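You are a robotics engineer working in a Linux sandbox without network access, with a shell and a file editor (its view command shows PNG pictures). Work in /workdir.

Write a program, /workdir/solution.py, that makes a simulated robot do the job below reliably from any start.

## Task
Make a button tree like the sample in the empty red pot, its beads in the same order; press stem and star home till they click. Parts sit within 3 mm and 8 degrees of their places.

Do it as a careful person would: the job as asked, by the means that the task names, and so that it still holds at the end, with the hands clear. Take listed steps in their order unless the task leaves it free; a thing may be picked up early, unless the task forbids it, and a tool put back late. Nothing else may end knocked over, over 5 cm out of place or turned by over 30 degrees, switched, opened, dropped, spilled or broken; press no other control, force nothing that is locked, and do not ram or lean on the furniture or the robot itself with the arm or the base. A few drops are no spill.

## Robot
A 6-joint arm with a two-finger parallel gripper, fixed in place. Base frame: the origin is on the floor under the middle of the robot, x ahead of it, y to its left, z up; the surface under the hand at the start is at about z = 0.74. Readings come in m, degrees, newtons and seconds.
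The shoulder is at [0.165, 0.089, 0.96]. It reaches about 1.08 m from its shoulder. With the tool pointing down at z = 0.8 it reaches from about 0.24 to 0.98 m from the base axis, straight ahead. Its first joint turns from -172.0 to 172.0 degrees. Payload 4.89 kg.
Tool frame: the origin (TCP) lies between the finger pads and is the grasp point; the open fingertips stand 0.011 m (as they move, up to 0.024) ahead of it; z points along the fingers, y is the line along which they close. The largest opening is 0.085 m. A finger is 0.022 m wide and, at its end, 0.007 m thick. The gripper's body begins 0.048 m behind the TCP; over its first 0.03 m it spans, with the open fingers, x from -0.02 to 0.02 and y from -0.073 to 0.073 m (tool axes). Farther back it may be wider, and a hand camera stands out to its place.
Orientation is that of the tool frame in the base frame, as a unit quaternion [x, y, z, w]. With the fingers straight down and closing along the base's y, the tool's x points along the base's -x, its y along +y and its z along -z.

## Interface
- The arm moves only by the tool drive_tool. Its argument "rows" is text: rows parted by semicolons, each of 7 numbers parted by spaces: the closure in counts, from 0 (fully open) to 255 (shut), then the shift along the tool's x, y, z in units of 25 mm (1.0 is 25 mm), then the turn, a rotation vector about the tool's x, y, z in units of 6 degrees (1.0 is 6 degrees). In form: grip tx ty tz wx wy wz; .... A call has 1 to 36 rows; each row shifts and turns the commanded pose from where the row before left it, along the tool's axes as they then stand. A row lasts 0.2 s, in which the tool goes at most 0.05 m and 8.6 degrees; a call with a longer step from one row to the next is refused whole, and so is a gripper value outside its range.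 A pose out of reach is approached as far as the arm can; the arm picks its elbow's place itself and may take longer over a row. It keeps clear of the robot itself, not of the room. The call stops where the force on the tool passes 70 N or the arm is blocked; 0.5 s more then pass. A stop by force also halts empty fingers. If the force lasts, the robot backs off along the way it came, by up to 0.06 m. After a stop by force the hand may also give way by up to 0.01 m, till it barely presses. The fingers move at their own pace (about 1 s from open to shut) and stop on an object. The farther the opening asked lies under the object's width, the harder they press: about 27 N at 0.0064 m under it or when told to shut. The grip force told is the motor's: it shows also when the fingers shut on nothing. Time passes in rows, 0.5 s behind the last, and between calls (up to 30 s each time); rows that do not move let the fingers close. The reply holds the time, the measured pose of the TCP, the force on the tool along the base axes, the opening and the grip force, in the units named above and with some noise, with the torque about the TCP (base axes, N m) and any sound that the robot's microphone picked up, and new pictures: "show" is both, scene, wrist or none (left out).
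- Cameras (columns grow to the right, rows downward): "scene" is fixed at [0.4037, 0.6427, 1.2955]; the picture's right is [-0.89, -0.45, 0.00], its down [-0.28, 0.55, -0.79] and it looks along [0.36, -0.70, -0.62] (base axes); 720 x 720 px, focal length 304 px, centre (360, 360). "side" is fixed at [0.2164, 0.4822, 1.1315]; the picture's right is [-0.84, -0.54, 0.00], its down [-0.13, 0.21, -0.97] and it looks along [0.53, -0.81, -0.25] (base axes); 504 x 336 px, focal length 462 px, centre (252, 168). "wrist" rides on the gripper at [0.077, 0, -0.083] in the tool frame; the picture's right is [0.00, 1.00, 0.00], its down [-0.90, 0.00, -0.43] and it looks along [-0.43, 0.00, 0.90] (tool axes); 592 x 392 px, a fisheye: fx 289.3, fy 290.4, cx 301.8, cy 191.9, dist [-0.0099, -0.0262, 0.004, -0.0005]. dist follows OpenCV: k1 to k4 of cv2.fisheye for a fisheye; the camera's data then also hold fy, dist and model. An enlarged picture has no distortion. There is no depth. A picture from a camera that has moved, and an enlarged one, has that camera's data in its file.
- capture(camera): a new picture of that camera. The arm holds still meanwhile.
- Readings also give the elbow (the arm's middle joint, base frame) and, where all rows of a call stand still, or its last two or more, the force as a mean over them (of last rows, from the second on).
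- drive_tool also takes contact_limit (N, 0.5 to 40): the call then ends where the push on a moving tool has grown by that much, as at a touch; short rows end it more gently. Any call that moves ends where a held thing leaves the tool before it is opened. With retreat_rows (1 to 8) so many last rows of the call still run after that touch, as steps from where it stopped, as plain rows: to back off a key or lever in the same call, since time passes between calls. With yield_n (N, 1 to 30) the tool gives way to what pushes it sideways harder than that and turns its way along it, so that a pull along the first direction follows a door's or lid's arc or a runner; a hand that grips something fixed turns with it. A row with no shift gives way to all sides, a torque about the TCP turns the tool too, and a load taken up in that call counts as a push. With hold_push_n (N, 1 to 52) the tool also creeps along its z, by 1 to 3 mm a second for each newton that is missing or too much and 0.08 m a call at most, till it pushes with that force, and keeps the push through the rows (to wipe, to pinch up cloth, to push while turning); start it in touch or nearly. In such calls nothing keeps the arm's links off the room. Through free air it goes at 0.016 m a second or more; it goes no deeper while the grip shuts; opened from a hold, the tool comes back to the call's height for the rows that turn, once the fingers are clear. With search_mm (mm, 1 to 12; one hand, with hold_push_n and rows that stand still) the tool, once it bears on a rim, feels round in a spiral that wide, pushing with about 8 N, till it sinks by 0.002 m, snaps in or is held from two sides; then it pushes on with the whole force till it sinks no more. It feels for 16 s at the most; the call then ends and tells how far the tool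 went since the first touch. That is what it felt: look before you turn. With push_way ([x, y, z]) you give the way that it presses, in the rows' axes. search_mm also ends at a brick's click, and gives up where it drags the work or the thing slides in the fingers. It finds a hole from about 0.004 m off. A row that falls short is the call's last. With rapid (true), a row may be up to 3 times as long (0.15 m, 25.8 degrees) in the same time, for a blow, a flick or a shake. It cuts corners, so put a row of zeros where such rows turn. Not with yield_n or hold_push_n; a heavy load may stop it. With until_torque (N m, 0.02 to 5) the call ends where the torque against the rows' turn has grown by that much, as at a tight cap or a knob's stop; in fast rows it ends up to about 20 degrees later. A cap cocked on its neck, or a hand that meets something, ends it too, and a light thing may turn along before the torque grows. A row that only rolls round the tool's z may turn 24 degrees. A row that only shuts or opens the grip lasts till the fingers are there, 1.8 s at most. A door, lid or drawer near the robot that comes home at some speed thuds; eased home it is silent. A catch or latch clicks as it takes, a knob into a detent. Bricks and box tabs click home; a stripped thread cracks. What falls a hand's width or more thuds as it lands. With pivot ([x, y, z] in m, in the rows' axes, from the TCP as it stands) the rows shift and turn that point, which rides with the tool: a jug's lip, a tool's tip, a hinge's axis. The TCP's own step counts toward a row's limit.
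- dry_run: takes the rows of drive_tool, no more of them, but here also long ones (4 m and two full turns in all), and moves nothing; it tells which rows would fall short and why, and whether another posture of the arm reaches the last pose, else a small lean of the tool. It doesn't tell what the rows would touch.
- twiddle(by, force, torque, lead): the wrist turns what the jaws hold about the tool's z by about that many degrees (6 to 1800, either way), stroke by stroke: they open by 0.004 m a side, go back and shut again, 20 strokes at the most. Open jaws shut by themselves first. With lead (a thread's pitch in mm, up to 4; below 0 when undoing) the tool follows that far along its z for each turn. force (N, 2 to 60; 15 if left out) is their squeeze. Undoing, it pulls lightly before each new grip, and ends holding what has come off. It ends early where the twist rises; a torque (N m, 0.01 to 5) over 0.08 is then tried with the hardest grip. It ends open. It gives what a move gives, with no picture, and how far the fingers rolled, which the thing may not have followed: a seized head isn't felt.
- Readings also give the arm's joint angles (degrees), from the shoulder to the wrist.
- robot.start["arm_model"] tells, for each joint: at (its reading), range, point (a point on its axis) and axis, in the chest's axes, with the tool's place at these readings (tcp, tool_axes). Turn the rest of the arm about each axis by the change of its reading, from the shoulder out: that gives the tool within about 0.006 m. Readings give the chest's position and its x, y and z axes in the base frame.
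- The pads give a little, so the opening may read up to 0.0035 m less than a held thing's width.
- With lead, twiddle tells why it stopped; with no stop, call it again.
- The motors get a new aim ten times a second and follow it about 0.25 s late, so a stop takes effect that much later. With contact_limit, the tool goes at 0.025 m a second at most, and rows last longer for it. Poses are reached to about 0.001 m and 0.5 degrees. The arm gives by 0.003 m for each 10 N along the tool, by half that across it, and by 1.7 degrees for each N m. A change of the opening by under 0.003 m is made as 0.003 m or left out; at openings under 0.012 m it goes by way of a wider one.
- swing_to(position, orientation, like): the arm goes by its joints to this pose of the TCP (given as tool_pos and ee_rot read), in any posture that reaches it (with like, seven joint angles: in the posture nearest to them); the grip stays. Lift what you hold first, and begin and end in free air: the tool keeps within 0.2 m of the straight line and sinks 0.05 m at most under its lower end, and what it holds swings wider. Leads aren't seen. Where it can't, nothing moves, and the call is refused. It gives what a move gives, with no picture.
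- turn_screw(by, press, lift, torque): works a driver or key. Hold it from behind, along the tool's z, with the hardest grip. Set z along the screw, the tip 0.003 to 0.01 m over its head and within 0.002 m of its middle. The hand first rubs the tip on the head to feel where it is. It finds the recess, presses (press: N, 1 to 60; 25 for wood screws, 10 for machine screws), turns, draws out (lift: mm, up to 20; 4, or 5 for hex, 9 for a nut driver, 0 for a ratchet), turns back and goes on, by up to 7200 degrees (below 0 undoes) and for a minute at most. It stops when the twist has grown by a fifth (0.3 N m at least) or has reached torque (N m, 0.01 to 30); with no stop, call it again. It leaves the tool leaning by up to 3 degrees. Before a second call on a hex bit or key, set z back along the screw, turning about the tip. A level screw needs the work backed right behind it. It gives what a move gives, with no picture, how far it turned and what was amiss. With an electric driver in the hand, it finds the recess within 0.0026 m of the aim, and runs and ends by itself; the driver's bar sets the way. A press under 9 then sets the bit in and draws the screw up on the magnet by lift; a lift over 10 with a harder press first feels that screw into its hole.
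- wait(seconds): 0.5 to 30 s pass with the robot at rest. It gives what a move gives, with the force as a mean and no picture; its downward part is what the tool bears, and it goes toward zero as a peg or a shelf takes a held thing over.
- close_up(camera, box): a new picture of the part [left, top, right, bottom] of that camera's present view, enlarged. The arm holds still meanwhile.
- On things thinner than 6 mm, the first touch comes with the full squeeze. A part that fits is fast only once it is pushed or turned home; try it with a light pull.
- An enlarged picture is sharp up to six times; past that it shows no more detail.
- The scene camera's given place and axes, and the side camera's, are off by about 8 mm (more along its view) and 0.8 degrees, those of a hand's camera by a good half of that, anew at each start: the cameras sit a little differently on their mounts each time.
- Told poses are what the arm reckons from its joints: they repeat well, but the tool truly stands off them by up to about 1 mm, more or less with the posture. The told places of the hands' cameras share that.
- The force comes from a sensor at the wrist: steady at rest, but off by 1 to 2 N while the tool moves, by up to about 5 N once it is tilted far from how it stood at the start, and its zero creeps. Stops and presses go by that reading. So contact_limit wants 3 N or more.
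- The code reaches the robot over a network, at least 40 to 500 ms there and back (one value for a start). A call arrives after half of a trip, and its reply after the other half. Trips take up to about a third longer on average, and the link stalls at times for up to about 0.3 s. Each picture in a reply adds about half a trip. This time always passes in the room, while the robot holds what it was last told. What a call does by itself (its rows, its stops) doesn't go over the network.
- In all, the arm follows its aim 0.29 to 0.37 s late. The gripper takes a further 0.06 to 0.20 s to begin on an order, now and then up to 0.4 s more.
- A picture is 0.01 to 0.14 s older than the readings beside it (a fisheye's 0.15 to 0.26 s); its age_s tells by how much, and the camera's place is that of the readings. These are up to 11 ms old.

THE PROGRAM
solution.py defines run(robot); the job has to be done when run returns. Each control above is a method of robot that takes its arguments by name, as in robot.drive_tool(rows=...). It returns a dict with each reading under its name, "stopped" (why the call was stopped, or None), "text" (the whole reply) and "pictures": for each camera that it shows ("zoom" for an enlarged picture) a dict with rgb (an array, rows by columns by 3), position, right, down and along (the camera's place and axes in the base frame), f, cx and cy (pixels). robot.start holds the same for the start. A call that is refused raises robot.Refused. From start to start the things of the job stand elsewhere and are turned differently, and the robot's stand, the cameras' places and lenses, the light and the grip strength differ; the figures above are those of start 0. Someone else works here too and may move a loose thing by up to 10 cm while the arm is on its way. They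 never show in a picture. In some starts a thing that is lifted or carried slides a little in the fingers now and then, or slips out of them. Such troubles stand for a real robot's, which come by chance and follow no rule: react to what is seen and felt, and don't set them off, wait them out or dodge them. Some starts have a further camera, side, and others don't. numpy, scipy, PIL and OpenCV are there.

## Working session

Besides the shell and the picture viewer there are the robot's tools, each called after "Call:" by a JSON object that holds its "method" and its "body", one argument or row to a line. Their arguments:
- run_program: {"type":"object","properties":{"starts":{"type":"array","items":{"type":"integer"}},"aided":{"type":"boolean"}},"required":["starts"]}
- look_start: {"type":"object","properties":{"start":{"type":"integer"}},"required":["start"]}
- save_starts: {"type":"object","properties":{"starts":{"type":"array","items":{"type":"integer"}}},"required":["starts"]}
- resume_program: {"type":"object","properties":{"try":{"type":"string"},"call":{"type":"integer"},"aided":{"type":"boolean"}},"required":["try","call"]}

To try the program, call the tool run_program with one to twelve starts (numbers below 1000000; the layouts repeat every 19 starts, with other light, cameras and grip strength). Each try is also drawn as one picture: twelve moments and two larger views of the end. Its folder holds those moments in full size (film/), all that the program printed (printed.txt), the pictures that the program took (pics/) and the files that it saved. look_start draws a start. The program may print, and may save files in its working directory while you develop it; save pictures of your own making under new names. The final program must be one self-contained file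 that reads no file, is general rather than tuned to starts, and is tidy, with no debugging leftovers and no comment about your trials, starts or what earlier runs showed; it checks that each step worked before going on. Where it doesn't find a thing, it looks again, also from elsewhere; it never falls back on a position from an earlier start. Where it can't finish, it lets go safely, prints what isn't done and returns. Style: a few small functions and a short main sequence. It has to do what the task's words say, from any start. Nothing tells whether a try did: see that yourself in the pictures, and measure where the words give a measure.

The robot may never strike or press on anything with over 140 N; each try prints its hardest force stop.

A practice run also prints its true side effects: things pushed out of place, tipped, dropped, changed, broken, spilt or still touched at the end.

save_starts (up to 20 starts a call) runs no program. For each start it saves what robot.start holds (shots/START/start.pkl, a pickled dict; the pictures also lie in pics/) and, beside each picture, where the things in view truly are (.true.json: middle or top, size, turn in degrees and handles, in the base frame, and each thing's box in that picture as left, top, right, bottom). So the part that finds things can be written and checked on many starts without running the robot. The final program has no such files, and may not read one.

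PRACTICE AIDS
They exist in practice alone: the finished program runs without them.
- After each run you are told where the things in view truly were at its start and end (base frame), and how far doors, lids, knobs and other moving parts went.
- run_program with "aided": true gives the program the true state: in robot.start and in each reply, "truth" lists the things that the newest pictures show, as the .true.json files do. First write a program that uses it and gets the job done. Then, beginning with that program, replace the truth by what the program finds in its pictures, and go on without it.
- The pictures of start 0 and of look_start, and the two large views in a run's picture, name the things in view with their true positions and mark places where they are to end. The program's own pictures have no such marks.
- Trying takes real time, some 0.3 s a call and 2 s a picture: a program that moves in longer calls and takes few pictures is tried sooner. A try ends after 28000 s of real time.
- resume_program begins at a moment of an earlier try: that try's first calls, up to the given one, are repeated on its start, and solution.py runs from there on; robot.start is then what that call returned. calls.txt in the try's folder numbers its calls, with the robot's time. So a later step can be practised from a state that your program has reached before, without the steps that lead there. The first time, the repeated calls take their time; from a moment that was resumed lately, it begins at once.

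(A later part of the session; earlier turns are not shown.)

```bash
cd /workdir && cat src/f_find.py
```

```text
# ---------------------------------------------------------------- finding things

NAMES = {STEM: "stem", REEL: "reel", BEAD: "bead", STAR: "star"}
GOOD, FAIR, SURE = 0.3, 0.4, 0.5  # shares of matching edges; the less is known of a thing, the more it takes
OVERVIEW = np.array([0.5, 0.0, 1.18, 0.0, 15.0])
LEANS = np.arange(-60, 61, 5.0)
YAWS, TILTS = (a.ravel() for a in np.meshgrid(np.arange(-180, 171, 10.0), LEANS))
RING = heading(np.arange(0, 360, 30.0))
COLUMN = np.linspace(0, 1, 10)[:, None] * UP

# What the tall things look like from afar: colours, and where they are from the thing's foot.
RED_RIM = is_red, 0.0425 * RING + 0.046 * UP
EMPTY_POT_MARKS = RED_RIM, (is_pale, 0.02 * RING + 0.046 * UP)
SAMPLE_MARKS = RED_RIM, (is_green, 0.075 * UP + 0.1 * COLUMN)
STAR_MARKS = (is_gold, 0.035 * UP + 0.025 * COLUMN),


def go(hand, room, goal):
    """Travels round whatever is in the way."""
    arrived = hand.follow(*room.way(hand.pose, goal, hand.gap, hand.load))
    check_hold(hand)
    if not arrived or norm(hand.pose[:3] - goal[:3]) > 0.005:
        room.mishaps += [hand.pose, goal]
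        raise Failed(f"the arm was held up ({hand.stopped})")


def check_hold(hand):
    if hand.load and hand.gap < hand.picked_gap - 0.004:
        name, hand.load = hand.load.name, None
        hand.jaws(hand.picked_gap + 0.016)  # it may still be caught between the fingers
        raise Failed(f"the {name} slipped out")


def cheapest(options, costs, what):
    if costs.min() >= BLOCKED:
        raise Failed(f"the arm has no room to {what}")
    return options[np.argmin(costs)]


def face(hand, room, point, distance, yaw, tilt, side=15.0):
    """Brings the camera to that distance from the point, as nearly as it can with this yaw and tilt."""
    sight = np.array([-np.sin(np.radians(side)), 0, np.cos(np.radians(side))])
    poses = posed(point, CAMERA + distance * sight, YAWS, TILTS)
    lines = point - (tool_axes(poses) @ sight)[:, None] * np.linspace(0.08, distance, 20)[:, None]
    costs = room.risk(poses, hand.gap, hand.load, margin=0.04) + 20 * (room.clearance(lines, ()).min(1) < 0.008)
    costs += (norm(heading(YAWS) - heading(yaw)) / 0.6) ** 2 + ((TILTS - tilt) / 8) ** 2
    go(hand, room, cheapest(poses, costs, "look"))


def survey(hand, room, yaw=0.0):
    """Maps the table anew from six places; till the next map, things are looked at with this yaw."""
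    go(hand, room, OVERVIEW)
    pictures, room.yaw = [hand.look()], yaw
    near_edge = np.array([room.low[0] + 0.08, room.middle[1], TABLE])
    for spot in [near_edge, *(room.middle + 0.18 * heading(np.array([220.0, 320, 40, 140]) - yaw))]:
        face(hand, room, spot, 0.48, yaw, tilt=-20 if spot is near_edge else -10)
        pictures.append(hand.look())
    room.carve(pictures)


def look_round(hand, room, spot):
    """Adds nearer views of the spot to the map."""
    pictures = [picture for picture, _ in room.views]
    for yaw, tilt in ((-60, 20), (0, -15), (60, 20)):
        face(hand, room, spot, 0.33, yaw, tilt)
        pictures.append(hand.look())
    room.carve(pictures)


def search(hand, room, what, finder, *details, afresh=False):
    """Runs the finder on the map, and on new maps from other sides till it has a result."""
    for yaw in (0.0, -40.0, 40.0):
        try:
            if yaw or afresh:
                survey(hand, room, yaw)
            if found := finder(hand, room, *details):
                return found
        except Failed as trouble:
            print(f"Looking again: {trouble}.")
    raise GiveUp(f"{what} cannot be found")


def likeliest(room, marks):
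    """The three spots on the table, clear of known pots, that best show the marks."""
    spots = GROUND[room.taken & (apart(GROUND, room.middle) < SPREAD)]
    scores = np.prod([room.share(test, spots[:, None] + offsets).mean(1) for test, offsets in marks], 0)
    for pot in (thing for thing in room.things if thing.shape is POT):
        scores[apart(spots, pot.place) < 0.06] = 0
    for _ in range(3):
        if scores.max() > 0.08:
            near = apart(spots, spots[np.argmax(scores)])
            yield spots[(near < 0.03) & (scores > 0.93 * scores.max())].mean(0)
            scores[near < 0.06] = 0


def measure(hand, thing, freedom, slack=0.016, enough=GOOD, others=()):
    """Looks closely where the thing should be and corrects its place; False if it is not there.

    `others` lists further guesses at its place and axes.
    """
    head = STEM.half - 0.012 if thing.shape is STEM else 0
    picture = hand.close_up(thing.along(head), thing.shape.radius + slack)
    keep = (lambda points: points[:, 2] > head - 0.015) if head else None
    place, axes, match = best_fit(fit(picture, thing.shape, place, axes, freedom, keep)
                                  for place, axes in [(thing.place, thing.axes), *others])
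    if match > enough:
        thing.place, thing.axes = place, axes
    return match > enough


def find_pot(hand, room, marks):
    for spot in likeliest(room, marks):
        pot = Thing("pot", POT, spot + POT.half * UP, UPRIGHT)
        face(hand, room, pot.place, 0.42, room.yaw, tilt=10)
        if measure(hand, pot, level(0.012) + slides(UP * 0.009), slack=0.04):
            pot.place[2] = TABLE + POT.half
            return pot


def calibrate(hand, room, pot):
    """Finds how the camera sits on the hand, and the pot's place; False if the views of the pot disagree."""
    pictures, sightings = [], []
    for yaw, tilt, distance, side in ((0, 0, 0.33, 25), (0, 25, 0.22, 25), (-70, -20, 0.27, 8), (-130, 15, 0.22, 10),
                                      (0, -25, 0.17, 25), (70, 10, 0.2, 20), (130, -20, 0.3, 30)):
        face(hand, room, pot.place, distance, yaw, tilt, side)
        pictures.append(hand.close_up(pot.place, 0.075))
        place, _, match = fit(pictures[-1], POT, pot.place, UPRIGHT, slides(*UPRIGHT * 0.009))
        sightings.append((place - pictures[-1].eye) @ pictures[-1].axes)
        if match < GOOD:
            return False

    def misfit(guess):
        for picture in pictures:
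            picture.place(guess[:6])
        seen = np.array([(guess[6:] - picture.eye) @ picture.axes for picture in pictures])
        off = (seen - sightings) / [0.3 * MM, 0.3 * MM, 0.5 * MM]
        return np.r_[off.ravel(), guess[:3] / (5 * MM), guess[3:6] / 0.01, (guess[8] - TABLE - POT.half) / MM]

    result = least_squares(misfit, np.r_[hand.camera_error, pot.place])
    if abs(result.fun[:-7]).max() > 4:
        return False
    hand.camera_error, pot.place = result.x[:6], at_height(result.x[6:], TABLE + POT.half)
    for picture, _ in room.views:
        picture.place(hand.camera_error)
    room.carve([picture for picture, _ in room.views])
    return True


def find_empty_pot(hand, room):
    pot = find_pot(hand, room, EMPTY_POT_MARKS)
    if pot:
        room.note(pot)
        if calibrate(hand, room, pot):
            return pot
        room.forget(pot)


def find_star(hand, room):
    for spot in likeliest(room, STAR_MARKS):
        place = spot + (0.026 + STAR.half) * UP
        face(hand, room, place, 0.33, room.yaw, tilt=15)
        picture, freedom = hand.close_up(place, 0.04), level(0.004) + turns(UP * 0.2)
        place, axes, match = best_fit(fit(picture, STAR, place, axes, freedom) for axes in spun(UPRIGHT, 180))
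        if match > SURE:
            return Thing("star", STAR, place, axes)


def find_stem(hand, room):
    """The stem stands in one holder with the star, before one of its faces."""
    star = find_star(hand, room)
    for side in (0.052, -0.052) if star else ():
        stem = Thing("stem", STEM, at_height(star.place + side * star.axes[:, 1], TABLE + 0.006 + STEM.half), UPRIGHT)
        face(hand, room, stem.along(STEM.half), 0.22, room.yaw, tilt=10)
        if measure(hand, stem, level(0.003), enough=FAIR):
            return stem


def spun(axes, span):
    """The axes, turned about the vertical in steps of 30 degrees."""
    return [rotation(UP * turn) @ axes for turn in np.radians(np.arange(0, span, 30))]


def fallen(shape):
    """The ways other than its own in which a part can lie."""
    if shape is STAR:
        turned = [(0, 0, 0), (94, 0, 0), (0, 72, 0), (0, 144, 0)]
        return [axes for turn in np.radians(turned) for axes in spun(rotation(turn), 360)]
    on_side = rotation([0, np.pi / 2, 0])
    return spun(on_side, 360) + [FLIPPED] if shape in BUTTONS else spun(on_side, 180)


def bead_colour(room, picture, middle, heights):
    """The colour of a bead's near side at these heights above its middle, without its glare."""
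    ways = heading(yaw_of(picture.eye - middle) + np.linspace(-60, 60, 13))
    points = np.vstack([middle + np.sqrt(0.01 ** 2 - z ** 2) * ways + z * UP for z in heights])
    return room.tint(np.percentile(pixels(picture.rgb, picture.project(points)), 20, 0))


def best_guess(picture, guesses, freedom, keep=None):
    """Fits each (shape, place, axes) and returns the best as a thing, with its match.

    A round part on its side or back shows fewer edges, which fit more easily, so it counts less.
    """
    fits = []
    for shape, place, axes in guesses:
        place, axes, match = fit(picture, shape, place, axes, freedom, keep)
        weight = 1 if shape is STAR else np.interp(axes[2, 2], [-1, 0, 1], [0.75, 0.85, 1])
        fits.append((Thing(NAMES.get(shape, "button"), shape, place, axes), weight * match))
    return max(fits, key=lambda result: result[1])


def identify(hand, room, spot, guesses):
    """The part at the spot, if one of the guesses (shape, axes) fits it."""
    face(hand, room, spot, 0.33, room.yaw, tilt=5)
    picture = hand.close_up(spot + 0.008 * UP, max(shape.radius for shape, _ in guesses) + 0.022)
    guesses = [(shape, spot + shape.depth(axes) * UP, axes) for shape, axes in guesses]
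    part, match = best_guess(picture, guesses, level(0.005) + turns(UP * 0.15))
    part.colour = bead_colour(room, picture, part.place, (0.002, 0.004, 0.006))
    if match > (FAIR if part.shape is BEAD or not part.upright else SURE):
        return part


def unknown_blobs(room, covered, near):
    """(spot, upright parts that are of its size) for the round patches that are not known yet, the nearest first."""
    inside = ndimage.gaussian_filter(ndimage.distance_transform_edt(covered), 1) * CELL
    peaks = (inside == ndimage.maximum_filter(inside, 9)) & (inside > 0.003)
    for spot, radius in sorted(zip(GROUND[peaks], inside[peaks] + 0.001), key=lambda blob: apart(blob[0], near)):
        if not any(apart(spot, thing.place) < thing.shape.radius + 0.003 for thing in room.things):
            yield spot, [shape for shape in (REEL, BEAD, *BUTTONS) if -0.008 < shape.radius - radius < 0.01]


def find_parts(hand, room, wanted):
    """Notes parts of the wanted shapes and strikes them off that list; True once it is empty."""
    for spot, shapes in unknown_blobs(room, room.taken, room.middle):
        if apart(spot, room.middle) < SPREAD and any(shape in wanted for shape in shapes):
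            part = identify(hand, room, spot, [(shape, UPRIGHT) for shape in shapes])
            if part and part.shape in wanted:
                room.note(part)
                wanted.remove(part.shape)
    return not wanted


def find_lost_part(hand, room, thing, tree):
    """Tries the newly covered spots that have the thing's colour, then the tree's ledges, however it may lie there."""
    tests = {STAR: is_gold, REEL: is_wood, BEAD: lambda tint: norm(tint - thing.colour) < 0.12}
    test = tests.get(thing.shape, is_green)

    def shows_colour(spot):
        return room.share(test, spot + 0.008 * UP + np.vstack([0.004 * RING, 0.008 * RING])).mean()

    spots = list(unknown_blobs(room, room.unexplained(0) & ~room.clutter, thing.place))
    for ledge in [tree[0], *[part for part in tree if part.shape in BUTTONS][-1:]]:
        radii = np.linspace(0.012, ledge.shape.radius, 6)[:, None, None]
        spots.append((max((ledge.along(ledge.shape.half) + radii * RING).reshape(-1, 3), key=shows_colour), []))
    for spot, shapes in spots:
        if shows_colour(spot) > 0.1:
            guesses = [(shape, UPRIGHT) for shape in {*shapes, thing.shape}]
            part = identify(hand, room, spot, guesses + [(thing.shape, axes) for axes in fallen(thing.shape)])
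            if part and part.shape is thing.shape and (part.shape is not BEAD or test(part.colour)):
                return part


def wooden_line(room, ground):
    """The middle and direction of the clearest thin, wooden line a little over these spots of the table."""
    masks = [(picture, ndimage.white_tophat(np.float32(is_wood(room.tint(picture.rgb))), 11))
             for picture, _ in room.views]

    def share(points):
        shown = np.array([picture.shows(points) for picture, _ in masks])
        return (shown * [pixels(mask, picture.project(points)) for picture, mask in masks]).sum(0) / (shown.sum(0) + 1)

    layers = (ground + height * UP for height in np.arange(0, 0.07, CELL))
    spots = np.random.default_rng(0).permutation(np.vstack([layer[share(layer) > 0.6] for layer in layers]))[:400]
    ends = spots[np.argwhere(np.triu(abs(norm(spots[:, None] - spots) - 0.13) < 0.06))]
    if not len(ends):
        raise Failed("no stem shows on the table")
    scores = (share(np.linspace(ends[:, 0], ends[:, 1], 20)) - 0.4).mean(0) * norm(ends[:, 1] - ends[:, 0])
    first, last = ends[np.argmax(scores)]
    return (first + last) / 2, unit(last - first)


def find_fallen_stem(hand, room):
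    """Looks at wooden lines: from above for their place, then from the side for their slope."""
    on_table = ((GROUND[..., :2] > room.low + 0.02) & (GROUND[..., :2] < room.high)).all(-1)
    was_bare = ~ndimage.binary_dilation(room.clutter, iterations=4)
    ground = GROUND[on_table & was_bare & (apart(GROUND, room.middle) < SPREAD)]
    for _ in range(3):
        rough, _ = wooden_line(room, ground)
        look_round(hand, room, rough)
        place, way = wooden_line(room, ground[apart(ground, rough) < 0.16])
        ground, across = ground[apart(ground, rough) > 0.1], unit(np.cross(UP, way))
        face(hand, room, place, 0.36, room.yaw, tilt=-15)
        picture = hand.close_up(place, 0.12)
        freedom = slides(way * 0.012, across * 0.004, UP * 0.003) + turns(UP * 0.03, across * 0.03)
        guesses = [np.transpose([np.cross(across, tip), across, tip]) for tip in (way, -way)]
        place, axes, match = best_fit(fit(picture, STEM, place, axes, freedom) for axes in guesses)
        face(hand, room, place, 0.33, yaw=yaw_of(across * np.sign(across[0])), tilt=25)
        freedom = slides(way * 0.003, across * 0.001, UP * 0.004) + turns(across * 0.05, UP * 0.005)
        place, axes, match = fit(hand.close_up(place, 0.11), STEM, place, axes, freedom)
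        if match > FAIR:
            return Thing("stem", STEM, place, axes)


def find_stem_in_pot(hand, room, pot):
    """The stem, if it leans in the mouth of the pot's hole."""
    stem = Thing("stem", STEM, pot.along(POT.half - 0.008 + STEM.half), UPRIGHT)
    face(hand, room, stem.place, 0.38, room.yaw, tilt=20)
    freedom = slides(UP * 0.002) + turns(*UPRIGHT[:2] * 0.07, arm=STEM.half * UP)
    stem.place, stem.axes, match = fit(hand.close_up(stem.place, 0.085), STEM, stem.place, UPRIGHT, freedom)
    if match > FAIR:
        return stem


def find_loose(hand, room, thing, tree):
    if thing.shape is STEM:
        return find_stem_in_pot(hand, room, tree[0]) or find_stem(hand, room) or find_fallen_stem(hand, room)
    return thing.shape is STAR and find_star(hand, room) or find_lost_part(hand, room, thing, tree)


def find_again(hand, room, thing, tree):
    """Searches the table for a thing that is not where it was."""
    found = search(hand, room, f"the {thing.name}", find_loose, thing, tree, afresh=True)
    thing.place, thing.axes = found.place, found.axes
    room.note(thing)


# ---------------------------------------------------------------- reading a tree

LAYERS = [REEL] + [shape for disc in BUTTONS for shape in (disc, BEAD)]
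SEATS = TABLE + 2 * POT.half + np.cumsum([2 * shape.half for shape in LAYERS]) - [shape.half for shape in LAYERS]


def read_tree(hand, room, pot, yaw):
    """Looks at a whole tree from the side: its beads' colours from the bottom up, if all buttons sit right."""
    middle = at_height(pot.place, SEATS[4])
    face(hand, room, middle, 0.3, yaw, tilt=55)
    picture, colours = hand.close_up(middle, 0.11), []
    for shape, seat in zip(LAYERS[1::2], SEATS[1::2]):
        place, _, match = fit(picture, shape, at_height(middle, seat), UPRIGHT, level(0.004) + slides(UP * 0.002),
                              keep=lambda points: norm(points[:, :2]) > shape.radius - 0.004)
        if match < GOOD or abs(place[2] - seat) > 0.005:
            return None
        colours.append(bead_colour(room, picture, place + (shape.half + BEAD.half) * UP, (-0.004, -0.003, -0.002)))
    return colours


def tree_readings(hand, room, pot):
    """The colours of a tree's beads, from one side after another."""
    for yaw in yaw_of(pot.place - SHOULDER) + np.array([0, -35, 35]):
        try:
            if colours := read_tree(hand, room, pot, yaw):
                yield colours
        except Failed as trouble:
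            print(f"Looking again: {trouble}.")


def alike(colours, beads):
    """The beads, in the order that matches these colours best."""
    unlike = norm(np.array(colours)[:, None] - [bead.colour for bead in beads])
    return [beads[k] for k in linear_sum_assignment(unlike ** 2)[1]]


def beads_like(hand, room, sample):
    """The loose beads, in the order of the sample's."""
    beads = [thing for thing in room.things if thing.shape is BEAD]
    for colours in tree_readings(hand, room, sample):
        return alike(colours, beads)
```

```bash
cd /workdir && cat src/g_build.py
```

```text
# ---------------------------------------------------------------- picking up

FINGER = 0.011  # half a finger's width
PALM = 0.045  # how far behind the TCP the stem's tip may come
TIP = TABLE + 0.208  # the height of the stem's tip when it is home
HOVER = 0.025 * UP  # from the tree's top to the foot of what is about to go on
UPRIGHT_GRIP = {STEM: 0.057, STAR: -0.003, REEL: -0.002}  # where the fingertips end, over the middle
LYING_GRIP = {STEM: 0.06, STAR: 0.0065}  # where the fingers take it, along its axis


def lies_flat(thing):
    """Whether it is the star, on one of its faces."""
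    return thing.shape is STAR and abs(thing.axes[2, 1]) > 0.7


def grip_width(thing):
    return 2 * STAR.radius if lies_flat(thing) else thing.shape.width


def grasps(thing, yaws, tilts):
    """Poses whose lower fingertip corner comes just past the place where the thing is taken."""
    if thing.upright:
        corner, half = thing.along(UPRIGHT_GRIP.get(thing.shape, -0.012)), thing.shape.half
    else:
        corner, half = thing.along(LYING_GRIP.get(thing.shape, 0)) - 0.012 * UP, 0
    tilt = np.radians(tilts)
    inset = np.clip(0.3 * half / (abs(np.tan(tilt)) + 1e-9), 0.003, FINGER)
    offset = np.stack([np.copysign(FINGER - inset * np.cos(tilt), tilt), 0 * tilt,
                       finger_reach(grip_width(thing)) + inset * abs(np.sin(tilt))], -1)
    bottom = thing.place[2] - thing.shape.depth(thing.axes)
    return posed(at_height(corner, max(corner[2], bottom)), offset, yaws, tilts)


def square_yaws(thing):
    """All yaws, counted from one at which the fingers close squarely on the thing, and which of them are askew."""
    on_edge = thing.shape is STAR and not lies_flat(thing)
    way = np.cross(thing.axes[:, 1], UP) if on_edge else thing.axes[:, 2]
    return YAWS + yaw_of(way), abs(np.sin(np.radians(YAWS))) * norm(way[:2]) > 0.03


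def reach_costs(hand, room, thing, poses):
    return sum(room.risk(shifted(poses, approach(thing) * share), hand.gap, ignore=[thing]) for share in (0, 0.5, 1))


def approach(thing):
    return UP * (0.056 if thing.shape is STEM else 0.04)


def proper_grasp(hand, room, thing, target):
    """The grasp that has room, and leans least, both here and with the thing held upright over the target."""
    axis, (yaws, askew) = thing.axes[:, 2], square_yaws(thing)
    poses = grasps(thing, yaws, TILTS)
    costs = reach_costs(hand, room, thing, poses) + BLOCKED * askew
    costs += (TILTS / 8) ** 2 * np.where(TILTS < 0, 1.5, 1) + norm(heading(yaws) - heading(0.0)) ** 2
    above = Thing(thing.name, thing.shape, target + thing.shape.half * UP + HOVER, UPRIGHT)
    there = room.risk(grasps(above, YAWS, TILTS), grip_width(thing), ignore=[thing]).reshape(len(LEANS), -1).min(1)
    later = (TILTS + np.degrees(np.arctan2(heading(yaws) @ axis, axis[2])) + 180) % 360 - 180
    costs += np.minimum(np.interp(later, LEANS, there), 100)
    costs += (later / 8) ** 2 + 100 * np.maximum(abs(later) / 60 - 1, 0)
    costs += 40 * (thing.shape is STEM) * (later < -20)  # the camera would look along it
    if costs.min() < BLOCKED:
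        return poses[np.argmin(costs)]


def makeshift_grasp(hand, room, thing):
    """Any grasp that has room, off its place or askew, to get the thing out of a tight spot."""
    yaws, askew = square_yaws(thing)
    options, costs = [], []
    for share in (-1, -0.5, 0, 0.5, 1):
        step = (share - 1) * 0.07 * thing.axes[:, 2] if thing.shape is STEM else share * 0.007 * heading(yaws)
        options.append(grasps(thing, yaws, TILTS))
        options[-1][:, :3] += step
        costs.append(reach_costs(hand, room, thing, options[-1]) + (TILTS / 8) ** 2 + 20 * share ** 2
                     + askew * (BLOCKED if thing.shape in LYING_GRIP else 20))
    if np.min(costs) >= BLOCKED:
        raise GiveUp(f"the {thing.name} lies where the hand has no room")
    return np.vstack(options)[np.argmin(costs)]


def grip(hand, room, thing, grasp):
    """Looks at the thing from just above the grasp, takes it and lifts it."""
    width, opening, planned = grip_width(thing), hand.gap, thing.place
    go(hand, room, shifted(grasp, approach(thing)))
    if not measure(hand, thing, level(0.004) + turns(UP * 0.03 * (thing.upright or thing.shape is not STEM))):
        room.forget(thing)
        raise Failed(f"the {thing.name} is not where it was")
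    if apart(planned, thing.place) > 0.006:
        room.note(thing)
        raise Failed(f"the {thing.name} has shifted")
    grasp = shifted(grasp, thing.place - planned)
    hand.follow(shifted(grasp, 0.8 * approach(thing)))
    hand.follow(grasp, stride=0.004, contact_limit=4)
    askew = abs(hand.axes[:, 1] @ thing.axes[:, 2]) > 0.1
    if hand.pose[2] < grasp[2] + 0.003:
        hand.jaws(0 if askew else max(width - 0.012, 0))
    room.forget(thing)
    if not 0.004 < hand.gap < opening - 0.004 or not askew and abs(hand.gap - width) > 0.004:
        room.mishaps.append(grasp)
        hand.jaws(opening)
        hand.shift(approach(thing))
        raise Failed(f"the fingers missed the {thing.name}")
    place, axes = (thing.place - hand.pose[:3]) @ hand.axes * [1, 0, 1], hand.axes.T @ thing.axes
    squaring = np.cross(axes[:, 2], axes[:, 2] * [1, askew, 1])  # by the pads
    hand.load = Thing(thing.name, thing.shape, place, rotation(squaring) @ axes)
    hand.picked_gap = hand.gap
    hand.shift(0.035 * UP, stride=0.007)
    check_hold(hand)


def pick(hand, room, thing, target):
    hand.jaws(grip_width(thing) + (0.025 if thing.shape is STEM else 0.016))
    if (grasp := proper_grasp(hand, room, thing, target)) is None:
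        look_round(hand, room, thing.place)
        grasp = proper_grasp(hand, room, thing, target)
    if grasp is None:
        hand.jaws(grip_width(thing) + 0.01)
        grip(hand, room, thing, makeshift_grasp(hand, room, thing))
        lay_aside(hand, room, thing)
    grip(hand, room, thing, grasp)


def let_go(hand, rise):
    hand.load = None
    hand.jaws(hand.gap + 0.016)
    hand.shift(rise * UP, stride=0.015)


def set_down(hand, room):
    """Lays the load on a free part of the table, turned so that it can be taken better; returns the spot."""
    load, spots = hand.load, GROUND[::8, ::8][GROUND[::8, ::8, 0] > room.low[0] + 0.18]
    spot = spots[np.argmax(np.minimum(room.clearance(spots, ()), 0.1) - 0.1 * apart(spots, room.middle))]
    turned = tool_axes(posed(spot, np.zeros(3), YAWS, TILTS)) @ load.axes
    poses = posed(np.array([spot + load.shape.depth(axes) * UP for axes in turned]), load.place, YAWS, TILTS)
    axis = turned[:, :, 2]
    awkward = 1000 * abs(axis[:, 2]) + 20 * axis[:, 0] if load.shape is STEM else -200 * axis[:, 2]
    costs = room.risk(poses, hand.gap) + room.risk(shifted(poses, 0.035 * UP), hand.gap, load) + awkward
    pose = cheapest(poses, costs, f"put the {load.name} down")
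    go(hand, room, shifted(pose, 0.035 * UP))
    hand.follow(shifted(pose, -0.004 * UP), stride=0.002, contact_limit=3)
    let_go(hand, 0.08)
    return spot


def lay_aside(hand, room, thing):
    thing.place = set_down(hand, room)
    raise Failed(f"the {thing.name} has to be taken anew")


def measure_load(hand, lay_upright):
    """Corrects how the held thing sits between the fingers; True if it shows, and upright.

    A button that stood on its rim may turn out to be held upside down.
    """
    load, (x, y, z) = hand.load, hand.axes.T
    place, axes = hand.pose[:3] + hand.axes @ load.place, hand.axes @ load.axes
    if load.shape is STEM:  # seen nearly end on, it does not show how far it stands out
        freedom = slides(x * 0.001, y * 0.0005) + turns(y * 0.04, x * 0.005, arm=place - hand.pose[:3])
    else:
        freedom = slides(x * 0.002, y * 0.0005, z * 0.003) + turns(y * 0.04, x * 0.005)
    picture = hand.close_up(place, max(load.shape.radius, 0.7 * load.shape.half) + 0.012)
    sides = [UPRIGHT, FLIPPED] if load.shape in BUTTONS and not lay_upright else [UPRIGHT]
    guesses = [(load.shape, place, axes @ side) for side in sides]
    seen, match = best_guess(picture, guesses, freedom, keep=lambda points: points[:, 2] < 0.04)
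    if match > GOOD:
        load.place, load.axes = (seen.place - hand.pose[:3]) @ hand.axes, hand.axes.T @ seen.axes
    return match > GOOD and seen.upright


# ---------------------------------------------------------------- putting on the tree

PRESS = {STEM: 11, STAR: 18}  # newtons that make it click
FEEL_ROUND = MM * np.array([(0, 0), (2.5, 0), (-2.5, 0), (0, 2.5), (0, -2.5), (5, 0), (-5, 0)])  # ahead and aside


def seat_of(tree, shape):
    """The height of the next piece's middle when it is home."""
    return TIP - STEM.half if shape is STEM else TIP + 0.01 if shape is STAR else SEATS[len(tree) - 2]


def top_of(tree):
    """Where the next piece goes on: the pot's hole, and then the stem's tip."""
    return tree[:2][-1].along(tree[:2][-1].shape.half)


def holding_at(hand, point, yaw):
    """The pose that holds the load upright with its foot at the point."""
    axis = hand.load.axes[:, 2]
    return posed(point, hand.load.along(-hand.load.shape.half), yaw, np.degrees(np.arctan2(-axis[0], -axis[2])))


def foot_of_load(hand):
    return hand.pose[:3] + hand.axes @ hand.load.along(-hand.load.shape.half)


def lower(hand, foot, stride, force=4):
    """Feels its way till the load's foot is at that point, or something bears it."""
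    hand.shift(foot - foot_of_load(hand), stride=stride, contact_limit=force)
    check_hold(hand)


def measure_top(hand, tree):
    """Finds the pot's hole, or the stem's tip, which has some play."""
    if len(tree) == 1:
        return measure(hand, tree[0], level(0.003))
    pot, stem = tree[:2]
    stem.place, stem.axes = at_height(pot.place, TIP - STEM.half), UPRIGHT
    found = measure(hand, stem, level(0.001) + turns(*UPRIGHT[:2] * 0.012, arm=0.08 * UP))
    return found and apart(top_of(tree), pot.place) < 0.01


def look_at_top(hand, room, tree, distance, yaw):
    """Measures the tree's top; if it is not there, searches the table for the pot."""
    face(hand, room, top_of(tree), distance, yaw, tilt=10)
    if not measure_top(hand, tree):
        room.forget(*tree)
        pot = search(hand, room, "the pot", find_pot, [RED_RIM], afresh=True)
        moved = apart(pot.place, tree[0].place) > 0.004
        for thing in tree:
            thing.place, thing.axes = at_height(pot.place, thing.place[2]), UPRIGHT
            room.note(thing)
        if moved:
            raise Failed("the pot is not where it was")


def choose_yaw(hand, room, tree):
    """The yaw with the most room for putting the load on; None if it cannot be held upright there."""
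    yaws, top = np.unique(YAWS), top_of(tree)
    poses = holding_at(hand, top + HOVER, yaws)
    costs = room.risk(poses, hand.gap, hand.load, tree) + (yaws / 60) ** 2
    for depth in (0, 0.025 if hand.load.shape in PRESS else 0.06):
        costs += room.risk(holding_at(hand, top - depth * UP, yaws), hand.gap, ignore=tree)
    if costs.min() < BLOCKED and abs(poses[0, 4]) < 75 and abs(hand.load.axes[1, 2]) < 0.1:
        return yaws[np.argmin(costs)]


def start_on(hand, room, tree, thing, yaw):
    """Lines the load up with the tree's top and feels it on, a few millimetres deep; False if it is badly held."""
    look_at_top(hand, room, tree, 0.14 + 2 * hand.load.shape.half, yaw)
    top, depth = top_of(tree), 0.005 if hand.load.shape is STAR else 0.012
    go(hand, room, holding_at(hand, top + HOVER, yaw))
    if not measure_load(hand, thing.upright):
        return False
    hand.follow(holding_at(hand, top + 0.01 * UP, yaw), stride=0.012)
    for offset in FEEL_ROUND @ heading(yaw + np.array([0, 90])):
        lower(hand, top + offset + 0.003 * UP, 0.003)
        lower(hand, top + offset - depth * UP, 0.001)
        if foot_of_load(hand)[2] < top[2] - 0.55 * depth:
            return True
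        hand.shift((top[2] + 0.01 - foot_of_load(hand)[2]) * UP, stride=0.004)
    raise Failed(f"the {hand.load.name} does not go on")


def press_home(hand, tree):
    """Presses the held stem or star straight down till it clicks; False if it does not."""
    shape, clicks = hand.load.shape, hand.clicks
    home = at_height(tree[0].place if shape is STAR else foot_of_load(hand), seat_of(tree, shape) - shape.half)
    lower(hand, home + 0.005 * UP, 0.002)
    for limit in (PRESS[shape], PRESS[shape] + 6):
        if hand.clicks == clicks:
            lower(hand, home - 0.016 * UP, 0.001, limit)
    return hand.clicks > clicks


def slide_down(hand, tree):
    """Leads the held part down the stem as far as the palm allows."""
    shape = hand.load.shape
    deepest = TIP - (PALM + hand.load.place[2]) / np.cos(np.radians(hand.pose[4]))
    lower(hand, at_height(tree[0].place, max(deepest, seat_of(tree, shape) + 0.001) - shape.half), 0.003)


def put_on(hand, room, tree, thing):
    yaw = choose_yaw(hand, room, tree)
    if yaw is None or not start_on(hand, room, tree, thing, yaw):
        lay_aside(hand, room, thing)
    if thing.shape not in PRESS:
        slide_down(hand, tree)
    elif not press_home(hand, tree):
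        hand.shift(0.05 * UP, stride=0.004)
        lay_aside(hand, room, thing)
    let_go(hand, TIP + 0.08 - hand.pose[2])


def sits_on(hand, room, tree, thing, yaw):
    """Looks whether the thing is on the tree, and notes it there if so; the star may still stand proud."""
    seat, proud = at_height(tree[0].place, seat_of(tree, thing.shape)), 0.014 * (thing.shape is STAR)
    seen = Thing(thing.name, thing.shape, seat, UPRIGHT)
    room.note(seen)
    try:
        face(hand, room, seen.along(thing.shape.half), 0.2, yaw, tilt=25)
    finally:
        room.forget(seen)
    others = [(seat + rise * UP, axes) for rise in (0, proud / 2, proud) for axes in spun(UPRIGHT, 180) if proud]
    if not measure(hand, seen, level(0.0015) + slides(UP * 0.002) + turns(UP * 0.15), others=others):
        return False
    if apart(seen.place, seat) > 0.007 or not -0.006 < seen.place[2] - seat[2] < 0.006 + proud:
        return False
    thing.place, thing.axes = seat, seen.axes
    room.note(thing)
    return True


def bring(hand, room, tree, thing):
    """Fetches the thing and puts it on the tree, starting over if it gets away."""
    for _ in range(24):
        try:
            if hand.load:
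                put_on(hand, room, tree, thing)
            elif thing in room.things:
                pick(hand, room, thing, top_of(tree))
            elif any(sits_on(hand, room, tree, thing, hand.pose[3] + turn) for turn in (0, 50)):
                return
            else:
                look_at_top(hand, room, tree, TIP + 0.2 - top_of(tree)[2], 0.0)
                find_again(hand, room, thing, tree)
        except Failed as trouble:
            print(f"Once more: {trouble}.")
    raise GiveUp(f"the {thing.name} could not be put on")


def press_from_top(hand, room, thing):
    """Presses on the thing's top with the shut fingertips."""
    hand.jaws(0)
    poses = posed(thing.along(thing.shape.half + 0.025), [0, 0, finger_reach(0)], YAWS, TILTS)
    above = cheapest(poses, room.risk(poses, 0) + (TILTS / 3) ** 2 + (YAWS / 60) ** 2, "press")
    go(hand, room, above)
    hand.follow(shifted(above, -0.037 * UP), stride=0.001, contact_limit=25)
    hand.follow(above, stride=0.01)


def add(hand, room, tree, thing):
    """Makes the thing the tree's next piece; stem and star have to click."""
    clicks = hand.clicks
    bring(hand, room, tree, thing)
    for _ in range(2):
        if thing.shape in PRESS and hand.clicks == clicks:
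            press_from_top(hand, room, thing)
    if thing.shape in PRESS and hand.clicks == clicks:
        raise GiveUp(f"the {thing.name} did not click")
    tree.append(thing)


# ---------------------------------------------------------------- the job

SAMPLE_TREE = Shape([(0, -100), (30, -100), (30, 100), (0, 100)])  # the room that it takes


def take_stock(hand, room):
    """Finds the pot and returns it with its pieces in the order in which they go on."""
    survey(hand, room)
    sample = search(hand, room, "the sample", find_pot, SAMPLE_MARKS)
    room.note(sample)
    room.note(Thing("sample tree", SAMPLE_TREE, sample.along(0.12), UPRIGHT))
    pot = search(hand, room, "the empty pot", find_empty_pot)
    stem = search(hand, room, "the stem", find_stem)
    room.note(stem)
    star = search(hand, room, "the star", find_star)
    room.note(star)
    search(hand, room, "a part", find_parts, list(LAYERS))
    room.clutter = room.unexplained(0.01)
    beads = iter(search(hand, room, "the order of the beads", beads_like, sample))
    by_shape = {thing.shape: thing for thing in room.things}
    return pot, [stem] + [next(beads) if shape is BEAD else by_shape[shape] for shape in LAYERS] + [star]


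def check_tree(hand, room, tree):
    beads = [thing for thing in tree if thing.shape is BEAD]
    if not any(alike(colours, beads) == beads for colours in tree_readings(hand, room, tree[0])):
        raise GiveUp("the finished tree does not look like the sample")


def withdraw(hand, room):
    """Puts down whatever is held and takes the hand clear."""
    try:
        if hand.load:
            set_down(hand, room)
        go(hand, room, OVERVIEW)
    except (Failed, hand.robot.Refused) as trouble:
        print(f"The hand stays where it is: {trouble}.")


def run(robot):
    hand = Hand(robot)
    hand.follow(shifted(hand.pose, UP * (OVERVIEW[2] - hand.pose[2])), OVERVIEW)
    room, tree = Room(hand.look()), []
    try:
        pot, pieces = take_stock(hand, room)
        tree.append(pot)
        for piece in pieces:
            add(hand, room, tree, piece)
        check_tree(hand, room, tree)
        print("The tree is done.")
    except (Failed, GiveUp, robot.Refused) as trouble:
        print(f"The tree is not done, as {trouble}. {len(tree[1:])} of its {len(LAYERS) + 2} pieces are on.")
    withdraw(hand, room)
```

```bash
cd /workdir && cat src/a_geometry.py src/b_picture.py src/c_hand.py src/d_shapes.py
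```

```text
"""Builds a button tree like the sample: stem, reel, buttons and beads in turn, star.

A hand pose is (x, y, z, yaw, tilt): the fingers close along a level line, and lean by
`tilt` degrees toward the heading `yaw`. Lengths are metres unless they are marked mm.
"""
from dataclasses import dataclass
from functools import cached_property

import cv2
import numpy as np
from scipy import ndimage
from scipy.optimize import least_squares, linear_sum_assignment
from scipy.spatial.transform import Rotation

MM = 1e-3
UP = np.array([0.0, 0.0, 1.0])
UPRIGHT, FLIPPED = np.eye(3), np.diag([-1.0, 1.0, -1.0])
TABLE = 0.74


class Failed(Exception):
    """A step did not work; it may be tried again."""


class GiveUp(Exception):
    """The job cannot go on."""


# ---------------------------------------------------------------- geometry

def norm(v):
    return np.linalg.norm(v, axis=-1)


def unit(v):
    return v / (norm(v)[..., None] + 1e-12)


def apart(a, b):
    """Level distance between places."""
    return norm(np.asarray(a)[..., :2] - np.asarray(b)[..., :2])


def at_height(place, z):
    return np.array([place[0], place[1], z])


def rotation(vector):
    return Rotation.from_rotvec(vector).as_matrix()


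def heading(yaw):
    a = np.radians(yaw)
    return np.stack([np.cos(a), np.sin(a), np.zeros_like(a)], -1)


def yaw_of(v):
    return np.degrees(np.arctan2(v[..., 1], v[..., 0]))


def tool_axes(pose):
    """The tool's x, y and z as columns, for one pose or many."""
    pose = np.asarray(pose, float)
    ahead, tilt = heading(pose[..., 3]), np.radians(pose[..., 4:])
    y, z = np.cross(UP, ahead), ahead * np.sin(tilt) - UP * np.cos(tilt)
    return np.stack([np.cross(y, z), y, z], -1)


def posed(point, offset, yaw, tilt):
    """The poses that bring `offset` (tool frame) to `point`."""
    angles = np.stack(np.broadcast_arrays(yaw, tilt), -1).astype(float)
    pose = np.concatenate([np.zeros(angles.shape[:-1] + (3,)), angles], -1)
    pose[..., :3] = point - (tool_axes(pose) @ np.asarray(offset, float)[..., None])[..., 0]
    return pose


def shifted(pose, step):
    return pose + np.r_[step, 0, 0]


def wound(pose, yaw):
    """The same pose, with its yaw within half a turn of the given one."""
    return np.r_[pose[:3], yaw + (pose[3] - yaw + 180) % 360 - 180, pose[4]]


def between(a, b, length, turn):
    """Poses from just after a up to b, at most `length` and `turn` apart."""
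    count = int(max(norm(b[:3] - a[:3]) / length, norm(b[3:] - a[3:]) / turn)) + 1
    return np.linspace(a, b, count + 1)[1:]


# ---------------------------------------------------------------- pictures

def pixels(image, uv):
    """The image's values at fractional (column, row) places; zero outside it."""
    count, depth = uv.size // 2, image.shape[2:]
    sheet = np.resize(uv.astype(np.float32), (count // 512 + 1, 512, 2))
    values = cv2.remap(image, sheet, None, cv2.INTER_LINEAR)
    return values.reshape(-1, *depth)[:count].reshape(uv.shape[:-1] + depth)


class Picture:
    """A picture of the hand camera, placed by the hand's present calibration."""

    def __init__(self, data, hand):
        self.data, self.rgb, self.gap = data, data["rgb"], hand.gap
        self.tcp, self.tool = hand.pose[:3].copy(), hand.axes
        self.size = np.array(self.rgb.shape[1::-1])
        self.place(hand.camera_error)

    def place(self, error):
        told = np.array([self.data[k] for k in ("right", "down", "along")]).T
        self.eye = self.data["position"] + self.tool @ error[:3]
        self.axes = rotation(self.tool @ error[3:]) @ told

    def project(self, points):
        d, v = self.data, (points - self.eye) @ self.axes
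        if d.get("model") != "fisheye":
            return v[..., :2] / np.maximum(v[..., 2:], 1e-6) * d["f"] + [d["cx"], d["cy"]]
        angle = np.minimum(np.arctan2(norm(v[..., :2]), v[..., 2]), 1.3)
        bent = angle * np.polyval([*d["dist"][::-1], 1], angle ** 2)
        return unit(v[..., :2]) * bent[..., None] * [d["f"], d["fy"]] + [d["cx"], d["cy"]]

    def shows(self, points):
        """Which points lie in the frame and not behind a finger."""
        uv = self.project(points)
        framed = ((uv > 3) & (uv < self.size - 4)).all(-1)
        return framed & ~behind_fingers((self.eye - self.tcp) @ self.tool, (points - self.tcp) @ self.tool, self.gap)

    @cached_property
    def edges(self):
        """Maps of the edges, from blurred to sharp; an edge is a vector at twice the angle of its normal."""
        smooth = cv2.GaussianBlur(np.log(self.rgb.astype(np.float32) + 20), (0, 0), 1.2)
        dv, du = np.gradient(smooth, axis=(0, 1))
        doubled = ((du + 1j * dv) ** 2).mean(-1)
        strength, normal = np.sqrt(abs(doubled)), np.exp(0.5j * np.angle(doubled))
        uv, step = np.dstack(np.indices(strength.shape)[::-1]), np.dstack([normal.real, normal.imag])
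        crest = (strength >= pixels(strength, uv + step)) & (strength > pixels(strength, uv - step))
        grain = max(0.006, 4 * np.percentile(strength, 30))
        field = crest * strength ** 4 / (strength ** 4 + grain ** 4) * normal ** 2
        field = np.dstack([field.real, field.imag]).astype(np.float32)
        return [cv2.GaussianBlur(field, (0, 0), blur) * blur * 2.5 for blur in (7, 3.5, 1.8, 1.2)]


def finger_reach(gap):
    """How far the fingertips stand ahead of the TCP at this opening."""
    return np.sqrt(0.0575 ** 2 - (gap / 2 - 0.0055) ** 2) - 0.033


def behind_fingers(eye, points, gap):
    """Which points (tool frame) a finger hides from the eye."""
    hidden = np.zeros(points.shape[:-1], bool)
    for x in (0.011, 0.0, -0.011):
        share = (eye[0] - x) / (eye[0] - points[..., 0] + 1e-9)
        hit = eye + (points - eye) * share[..., None]
        back, out = finger_reach(gap) - hit[..., 2], abs(hit[..., 1]) - gap / 2
        hidden |= (share > 0) & (share < 1) & (back > -MM) & (out > -MM) & (out < 0.01 + 0.7 * back)
    return hidden


# ---------------------------------------------------------------- the hand

CAMERA = np.array([0.077, 0.0, -0.083])  # tool frame
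OPEN = 0.085


class Hand:
    """Moves by poses and keeps the latest readings."""

    def __init__(self, robot):
        self.robot, self.closure, self.clicks = robot, 0, 0
        self.load = None  # the thing held, placed in the tool frame
        self.picked_gap = 0.0
        self.camera_error = np.zeros(6)  # shift and turn of the hand camera, tool frame
        self.read(robot.start)
        self.first_view = Picture(robot.start["pictures"]["wrist"], self)

    def read(self, reply):
        self.axes = Rotation.from_quat(reply["ee_rot"]).as_matrix()
        yaw = yaw_of(np.cross(self.axes[:, 1], UP))
        tilt = np.degrees(np.arctan2(self.axes[:, 2] @ heading(yaw), -self.axes[2, 2]))
        self.pose = np.r_[reply["tool_pos"], yaw, tilt]
        self.gap = reply["finger_gap"]
        self.stopped = "it leant on something" if "leant on" in reply["text"] else reply["stopped"]
        self.clicks += ("snap" in str(reply.get("heard"))) - ("pop" in str(reply.get("heard")))

    def drive(self, steps, **options):
        rows = "; ".join(f"{self.closure} " + " ".join(f"{v:.4f}" for v in step) for step in steps)
        self.read(self.robot.drive_tool(rows=rows, **options))

    def follow(self, *corners, stride=0.035, turning=True, **options):
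        """Goes straight from corner to corner; False if it was stopped on the way."""
        poses, last = [], wound(self.pose, corners[0][3])
        for corner in corners:
            poses += [*between(last, corner, stride, 7.5), corner]
            last = corner
        for part in np.array_split(poses, len(poses) // 34 + 1):
            place, axes, steps = self.pose[:3], self.axes, []
            for pose, new in zip(part, tool_axes(part)):
                turn = Rotation.from_matrix(axes.T @ new).as_rotvec(degrees=True) * turning
                steps.append([*((pose[:3] - place) @ axes / 0.025), *(turn / 6)])
                place, axes = pose[:3], new
            self.drive(steps + [[0] * 6] * 2, **options)
            if self.stopped:
                return False
        return True

    def shift(self, step, **options):
        return self.follow(shifted(self.pose, step), turning=False, **options)

    def jaws(self, opening):
        self.closure = int(round(255 * (1 - min(opening, OPEN) / OPEN)))
        self.drive([[0] * 6])

    def look(self):
        return Picture(self.robot.capture(camera="wrist")["pictures"]["wrist"], self)

    def close_up(self, point, radius):
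        """An enlarged picture of what lies within `radius` of the point."""
        view, local = self.first_view, (point - self.pose[:3]) @ self.axes
        view.place(self.camera_error)
        middle = view.project(view.tcp + view.tool @ local)
        half = np.clip(view.data["f"] * radius / norm(local - CAMERA), 50, 190)
        middle = np.clip(middle, half, view.size - half)
        box = [int(v) for v in (*(middle - half), *(middle + half))]
        return Picture(self.robot.close_up(camera="wrist", box=box)["pictures"]["zoom"], self)


# ---------------------------------------------------------------- shapes and their fit to a picture

class Shape:
    """A turned part, given by its (radius, height) outline in mm about its middle.

    `plate` adds a flat piece: its (x, height) outline and half its thickness along y.
    """

    def __init__(self, outline, plate=None, half_thick=0):
        self.outline, self.half_thick = np.array(outline, float) * MM, half_thick * MM
        self.plate = None if plate is None else np.array(plate) * MM
        self.radius, self.half = self.outline.max(0)
        way = unit(np.diff(self.outline, axis=0))
        creases = [self.ring(*corner) for corner, a, b in zip(self.outline[1:], way, way[1:])
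                   if a @ b < 0.9 and corner[0] > 0]
        self.flank = np.array([[*spot, w[1], -w[0]] for a, b, w in zip(self.outline, self.outline[1:], way)
                               for spot in np.linspace(a, b, min(int(norm(b - a) / 4e-4), 120) + 3)[1:-1]
                               if w[1] > 0.2])
        self.sections = [self.section(self.outline)]
        if plate is not None:
            creases += self.plate_edges()
            self.sections.append(self.section(self.plate))
            self.radius, self.half = self.plate.max(0)[0], -self.outline[0, 1]
        self.width = 2 * (self.half_thick or self.radius)  # where the fingers take it
        self.points, self.tangents = (np.vstack(column) for column in zip(*creases))

    @staticmethod
    def ring(radius, height):
        out = heading(np.linspace(0, 360, int(20 + radius / 2e-4), endpoint=False))
        return radius * out + height * UP, np.cross(UP, out)

    def plate_edges(self):
        corners, side = np.insert(self.plate, 1, 0, axis=1), np.array([0, self.half_thick, 0])
        lines = [(a + s, b + s) for a, b in zip(corners, np.roll(corners, 1, 0)) for s in (side, -side)]
        lines += [(a - side, a + side) for a in corners]
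        return [(np.linspace(a, b, 18)[1:-1], np.tile(unit(b - a), (16, 1))) for a, b in lines]

    @staticmethod
    def section(outline):
        cells = np.zeros((2001, 1001), np.uint8)
        cv2.fillPoly(cells, [np.round(outline / 1e-4 + [500, 1000]).astype(np.int32)], 1)
        return cv2.erode(cells, np.ones((5, 5), np.uint8)) > 0

    def depth(self, axes):
        """How far its lowest point lies under its middle when it is turned like that."""
        return max((self.outline @ [norm(axes[2, :2]), -axes[2, 2]]).max(), -(self.points @ axes[2]).min())

    def contains(self, points):
        row = np.clip(points[..., 2] / 1e-4 + 1000.5, 0, 2000).astype(int)
        across = np.maximum(norm(points[..., :2]), 4e-4), points[..., 0]
        inside = [cells[row, np.clip(a / 1e-4 + 500.5, 0, 1000).astype(int)] for cells, a in zip(self.sections, across)]
        return inside[0] | inside[-1] & (abs(points[..., 1]) < self.half_thick - 2e-4)

    def hides(self, points, eye):
        rays = points[:, None] + unit(eye - points)[:, None] * np.geomspace(4e-4, 0.09, 60)[:, None]
        return self.contains(rays).any(1)

    def edges(self, eye):
        """Points and tangents of the creases and contours that show from the eye."""
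        radius, height, out, up = self.flank.T
        cosine = (radius - up * (eye[2] - height) / out) / (norm(eye[:2]) + 1e-9)
        radius, height, out, up = self.flank[abs(cosine) < 1].T[..., None]
        points, tangents = [self.points], [self.tangents]
        for side in (-1, 1):
            way = heading(yaw_of(eye) + side * np.degrees(np.arccos(cosine[abs(cosine) < 1])))
            points.append(way * radius + UP * height)
            tangents.append(unit(np.cross(way * out + UP * up, eye - points[-1])))
        points, tangents = np.vstack(points), np.vstack(tangents)
        seen = ~self.hides(points, eye)
        return points[seen], tangents[seen]


def slides(*ways):
    return [[*way, 0, 0, 0] for way in ways]


def level(size):
    return slides((size, 0, 0), (0, size, 0))


def turns(*axes, arm=(0, 0, 0)):
    """Turns about a pivot from which `arm` leads to the shape's middle."""
    return [[*np.cross(axis, arm), *axis] for axis in axes]


def fit(picture, shape, place, axes, freedom, keep=None):
    """Lays the shape's edges on the picture's: returns its place, its axes and the share that matches.

    `freedom` lists the ways it may be off (`slides` and `turns`), each as long as is likely.
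    `keep` tells which of the shape's points to use.
    """
    freedom, random = np.array(freedom, float), np.random.default_rng(0)

    def moved(amounts):
        change = amounts @ freedom
        return place + change[..., :3], rotation(change[..., 3:]) @ axes

    def narrow_down(fields):
        best, spread, count = np.zeros(len(freedom)), np.eye(len(freedom)), 2000
        for field in fields:
            middle, frame = moved(best)
            points, tangents = shape.edges((picture.eye - middle) @ frame)
            used = np.flatnonzero(picture.shows(middle + points @ frame.T) & (keep(points) if keep else True))
            if len(used) < 30:
                return place, axes, 0.0
            used = random.permutation(used)[:400]
            ends = picture.project(middle + [points[used], points[used] + 1e-4 * tangents[used]] @ frame.T)
            du, dv = unit(ends[1] - ends[0]).T
            doubled = np.stack([dv ** 2 - du ** 2, -2 * du * dv], -1)
            for _ in range(4):
                tries = np.vstack([best, random.multivariate_normal(best, spread, count)])
                middles, frames = moved(tries)
                uv = picture.project(middles[:, None] + points[used] @ frames.transpose(0, 2, 1))
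                match = (pixels(field, uv) * doubled).sum(-1).mean(-1)
                elite = np.argsort(0.004 * (tries ** 2).sum(1) - match)[:max(12, count // 40)]
                best, scatter, count = tries[elite[0]], tries[elite] - tries[elite[0]], 200
                spread = 1.5 * scatter.T @ scatter / len(elite) + 1e-6 * np.eye(len(best))
        return *moved(tempered(best)), match[elite[0]]

    def tempered(amounts):
        """Apparent size tells distance only roughly, so along the line of sight the expected place counts too."""
        doubt = np.r_[place - picture.eye, 0, 0, 0] * 0.15 * MM / max(shape.radius, shape.half)
        way = np.linalg.lstsq(freedom.T, doubt, rcond=None)[0]
        return amounts - np.allclose(way @ freedom, doubt) * way * (way @ amounts) / (way @ way + 1)

    return best_fit([narrow_down(picture.edges), narrow_down(picture.edges[2:])])


def best_fit(fits):
    return max(fits, key=lambda result: result[2])


def bored(half, outside):
    """The shape of a part with the kit's chamfered hole."""
    hole = [(4.4, 0.8 - half), (5.2, -half)]
    return Shape(hole + outside + [(r, -z) for r, z in hole[::-1]] + hole)


def mirrored(upper):
    return [(r, -z) for r, z in upper[::-1]] + upper


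def button(width):
    r = width / 2
    return bored(4.5, mirrored([(r, 3.3), (r - 1.2, 4.5)]) + [(r - 2.85, 4.5), (r - 2.85, 1.5), (6.8, 1.5), (6.8, 4.5)])


BUTTONS = [button(width) for width in (58, 50, 43, 36, 29)]
BEAD = bored(8, [(np.sqrt(106 - 0.94 * z * z), z) for z in np.linspace(-8, 8, 61)])
REEL = bored(13, mirrored([(14.4, 6.6), (13.6, 9.1), (15, 10), (15, 12), (14, 13)]))
STEM = Shape([(0, -93), (3, -93), (4, -91.5), (4, 81.2), (3, 83.2), (3, 91.1), (2, 93), (0, 93)])
POT = Shape([(0, -23), (35.7, -23), (41.9, 15), (44.4, 15), (44.4, 22.1), (43.5, 23), (40.7, 23), (40.7, 22.9),
             (5.2, 22.9), (4.2, 21.9), (4.2, -1), (0, -1)])
STAR = Shape([(0, -20.2), (7.3, -20.2), (7.3, -17.5), (5.7, -12.6), (5.3, -7.6), (0, -7.6)],
             [(r * np.sin(k * np.pi / 5), 0.5 + r * np.cos(k * np.pi / 5)) for k, r in enumerate([19.4, 9.2] * 5)], 4.7)
```

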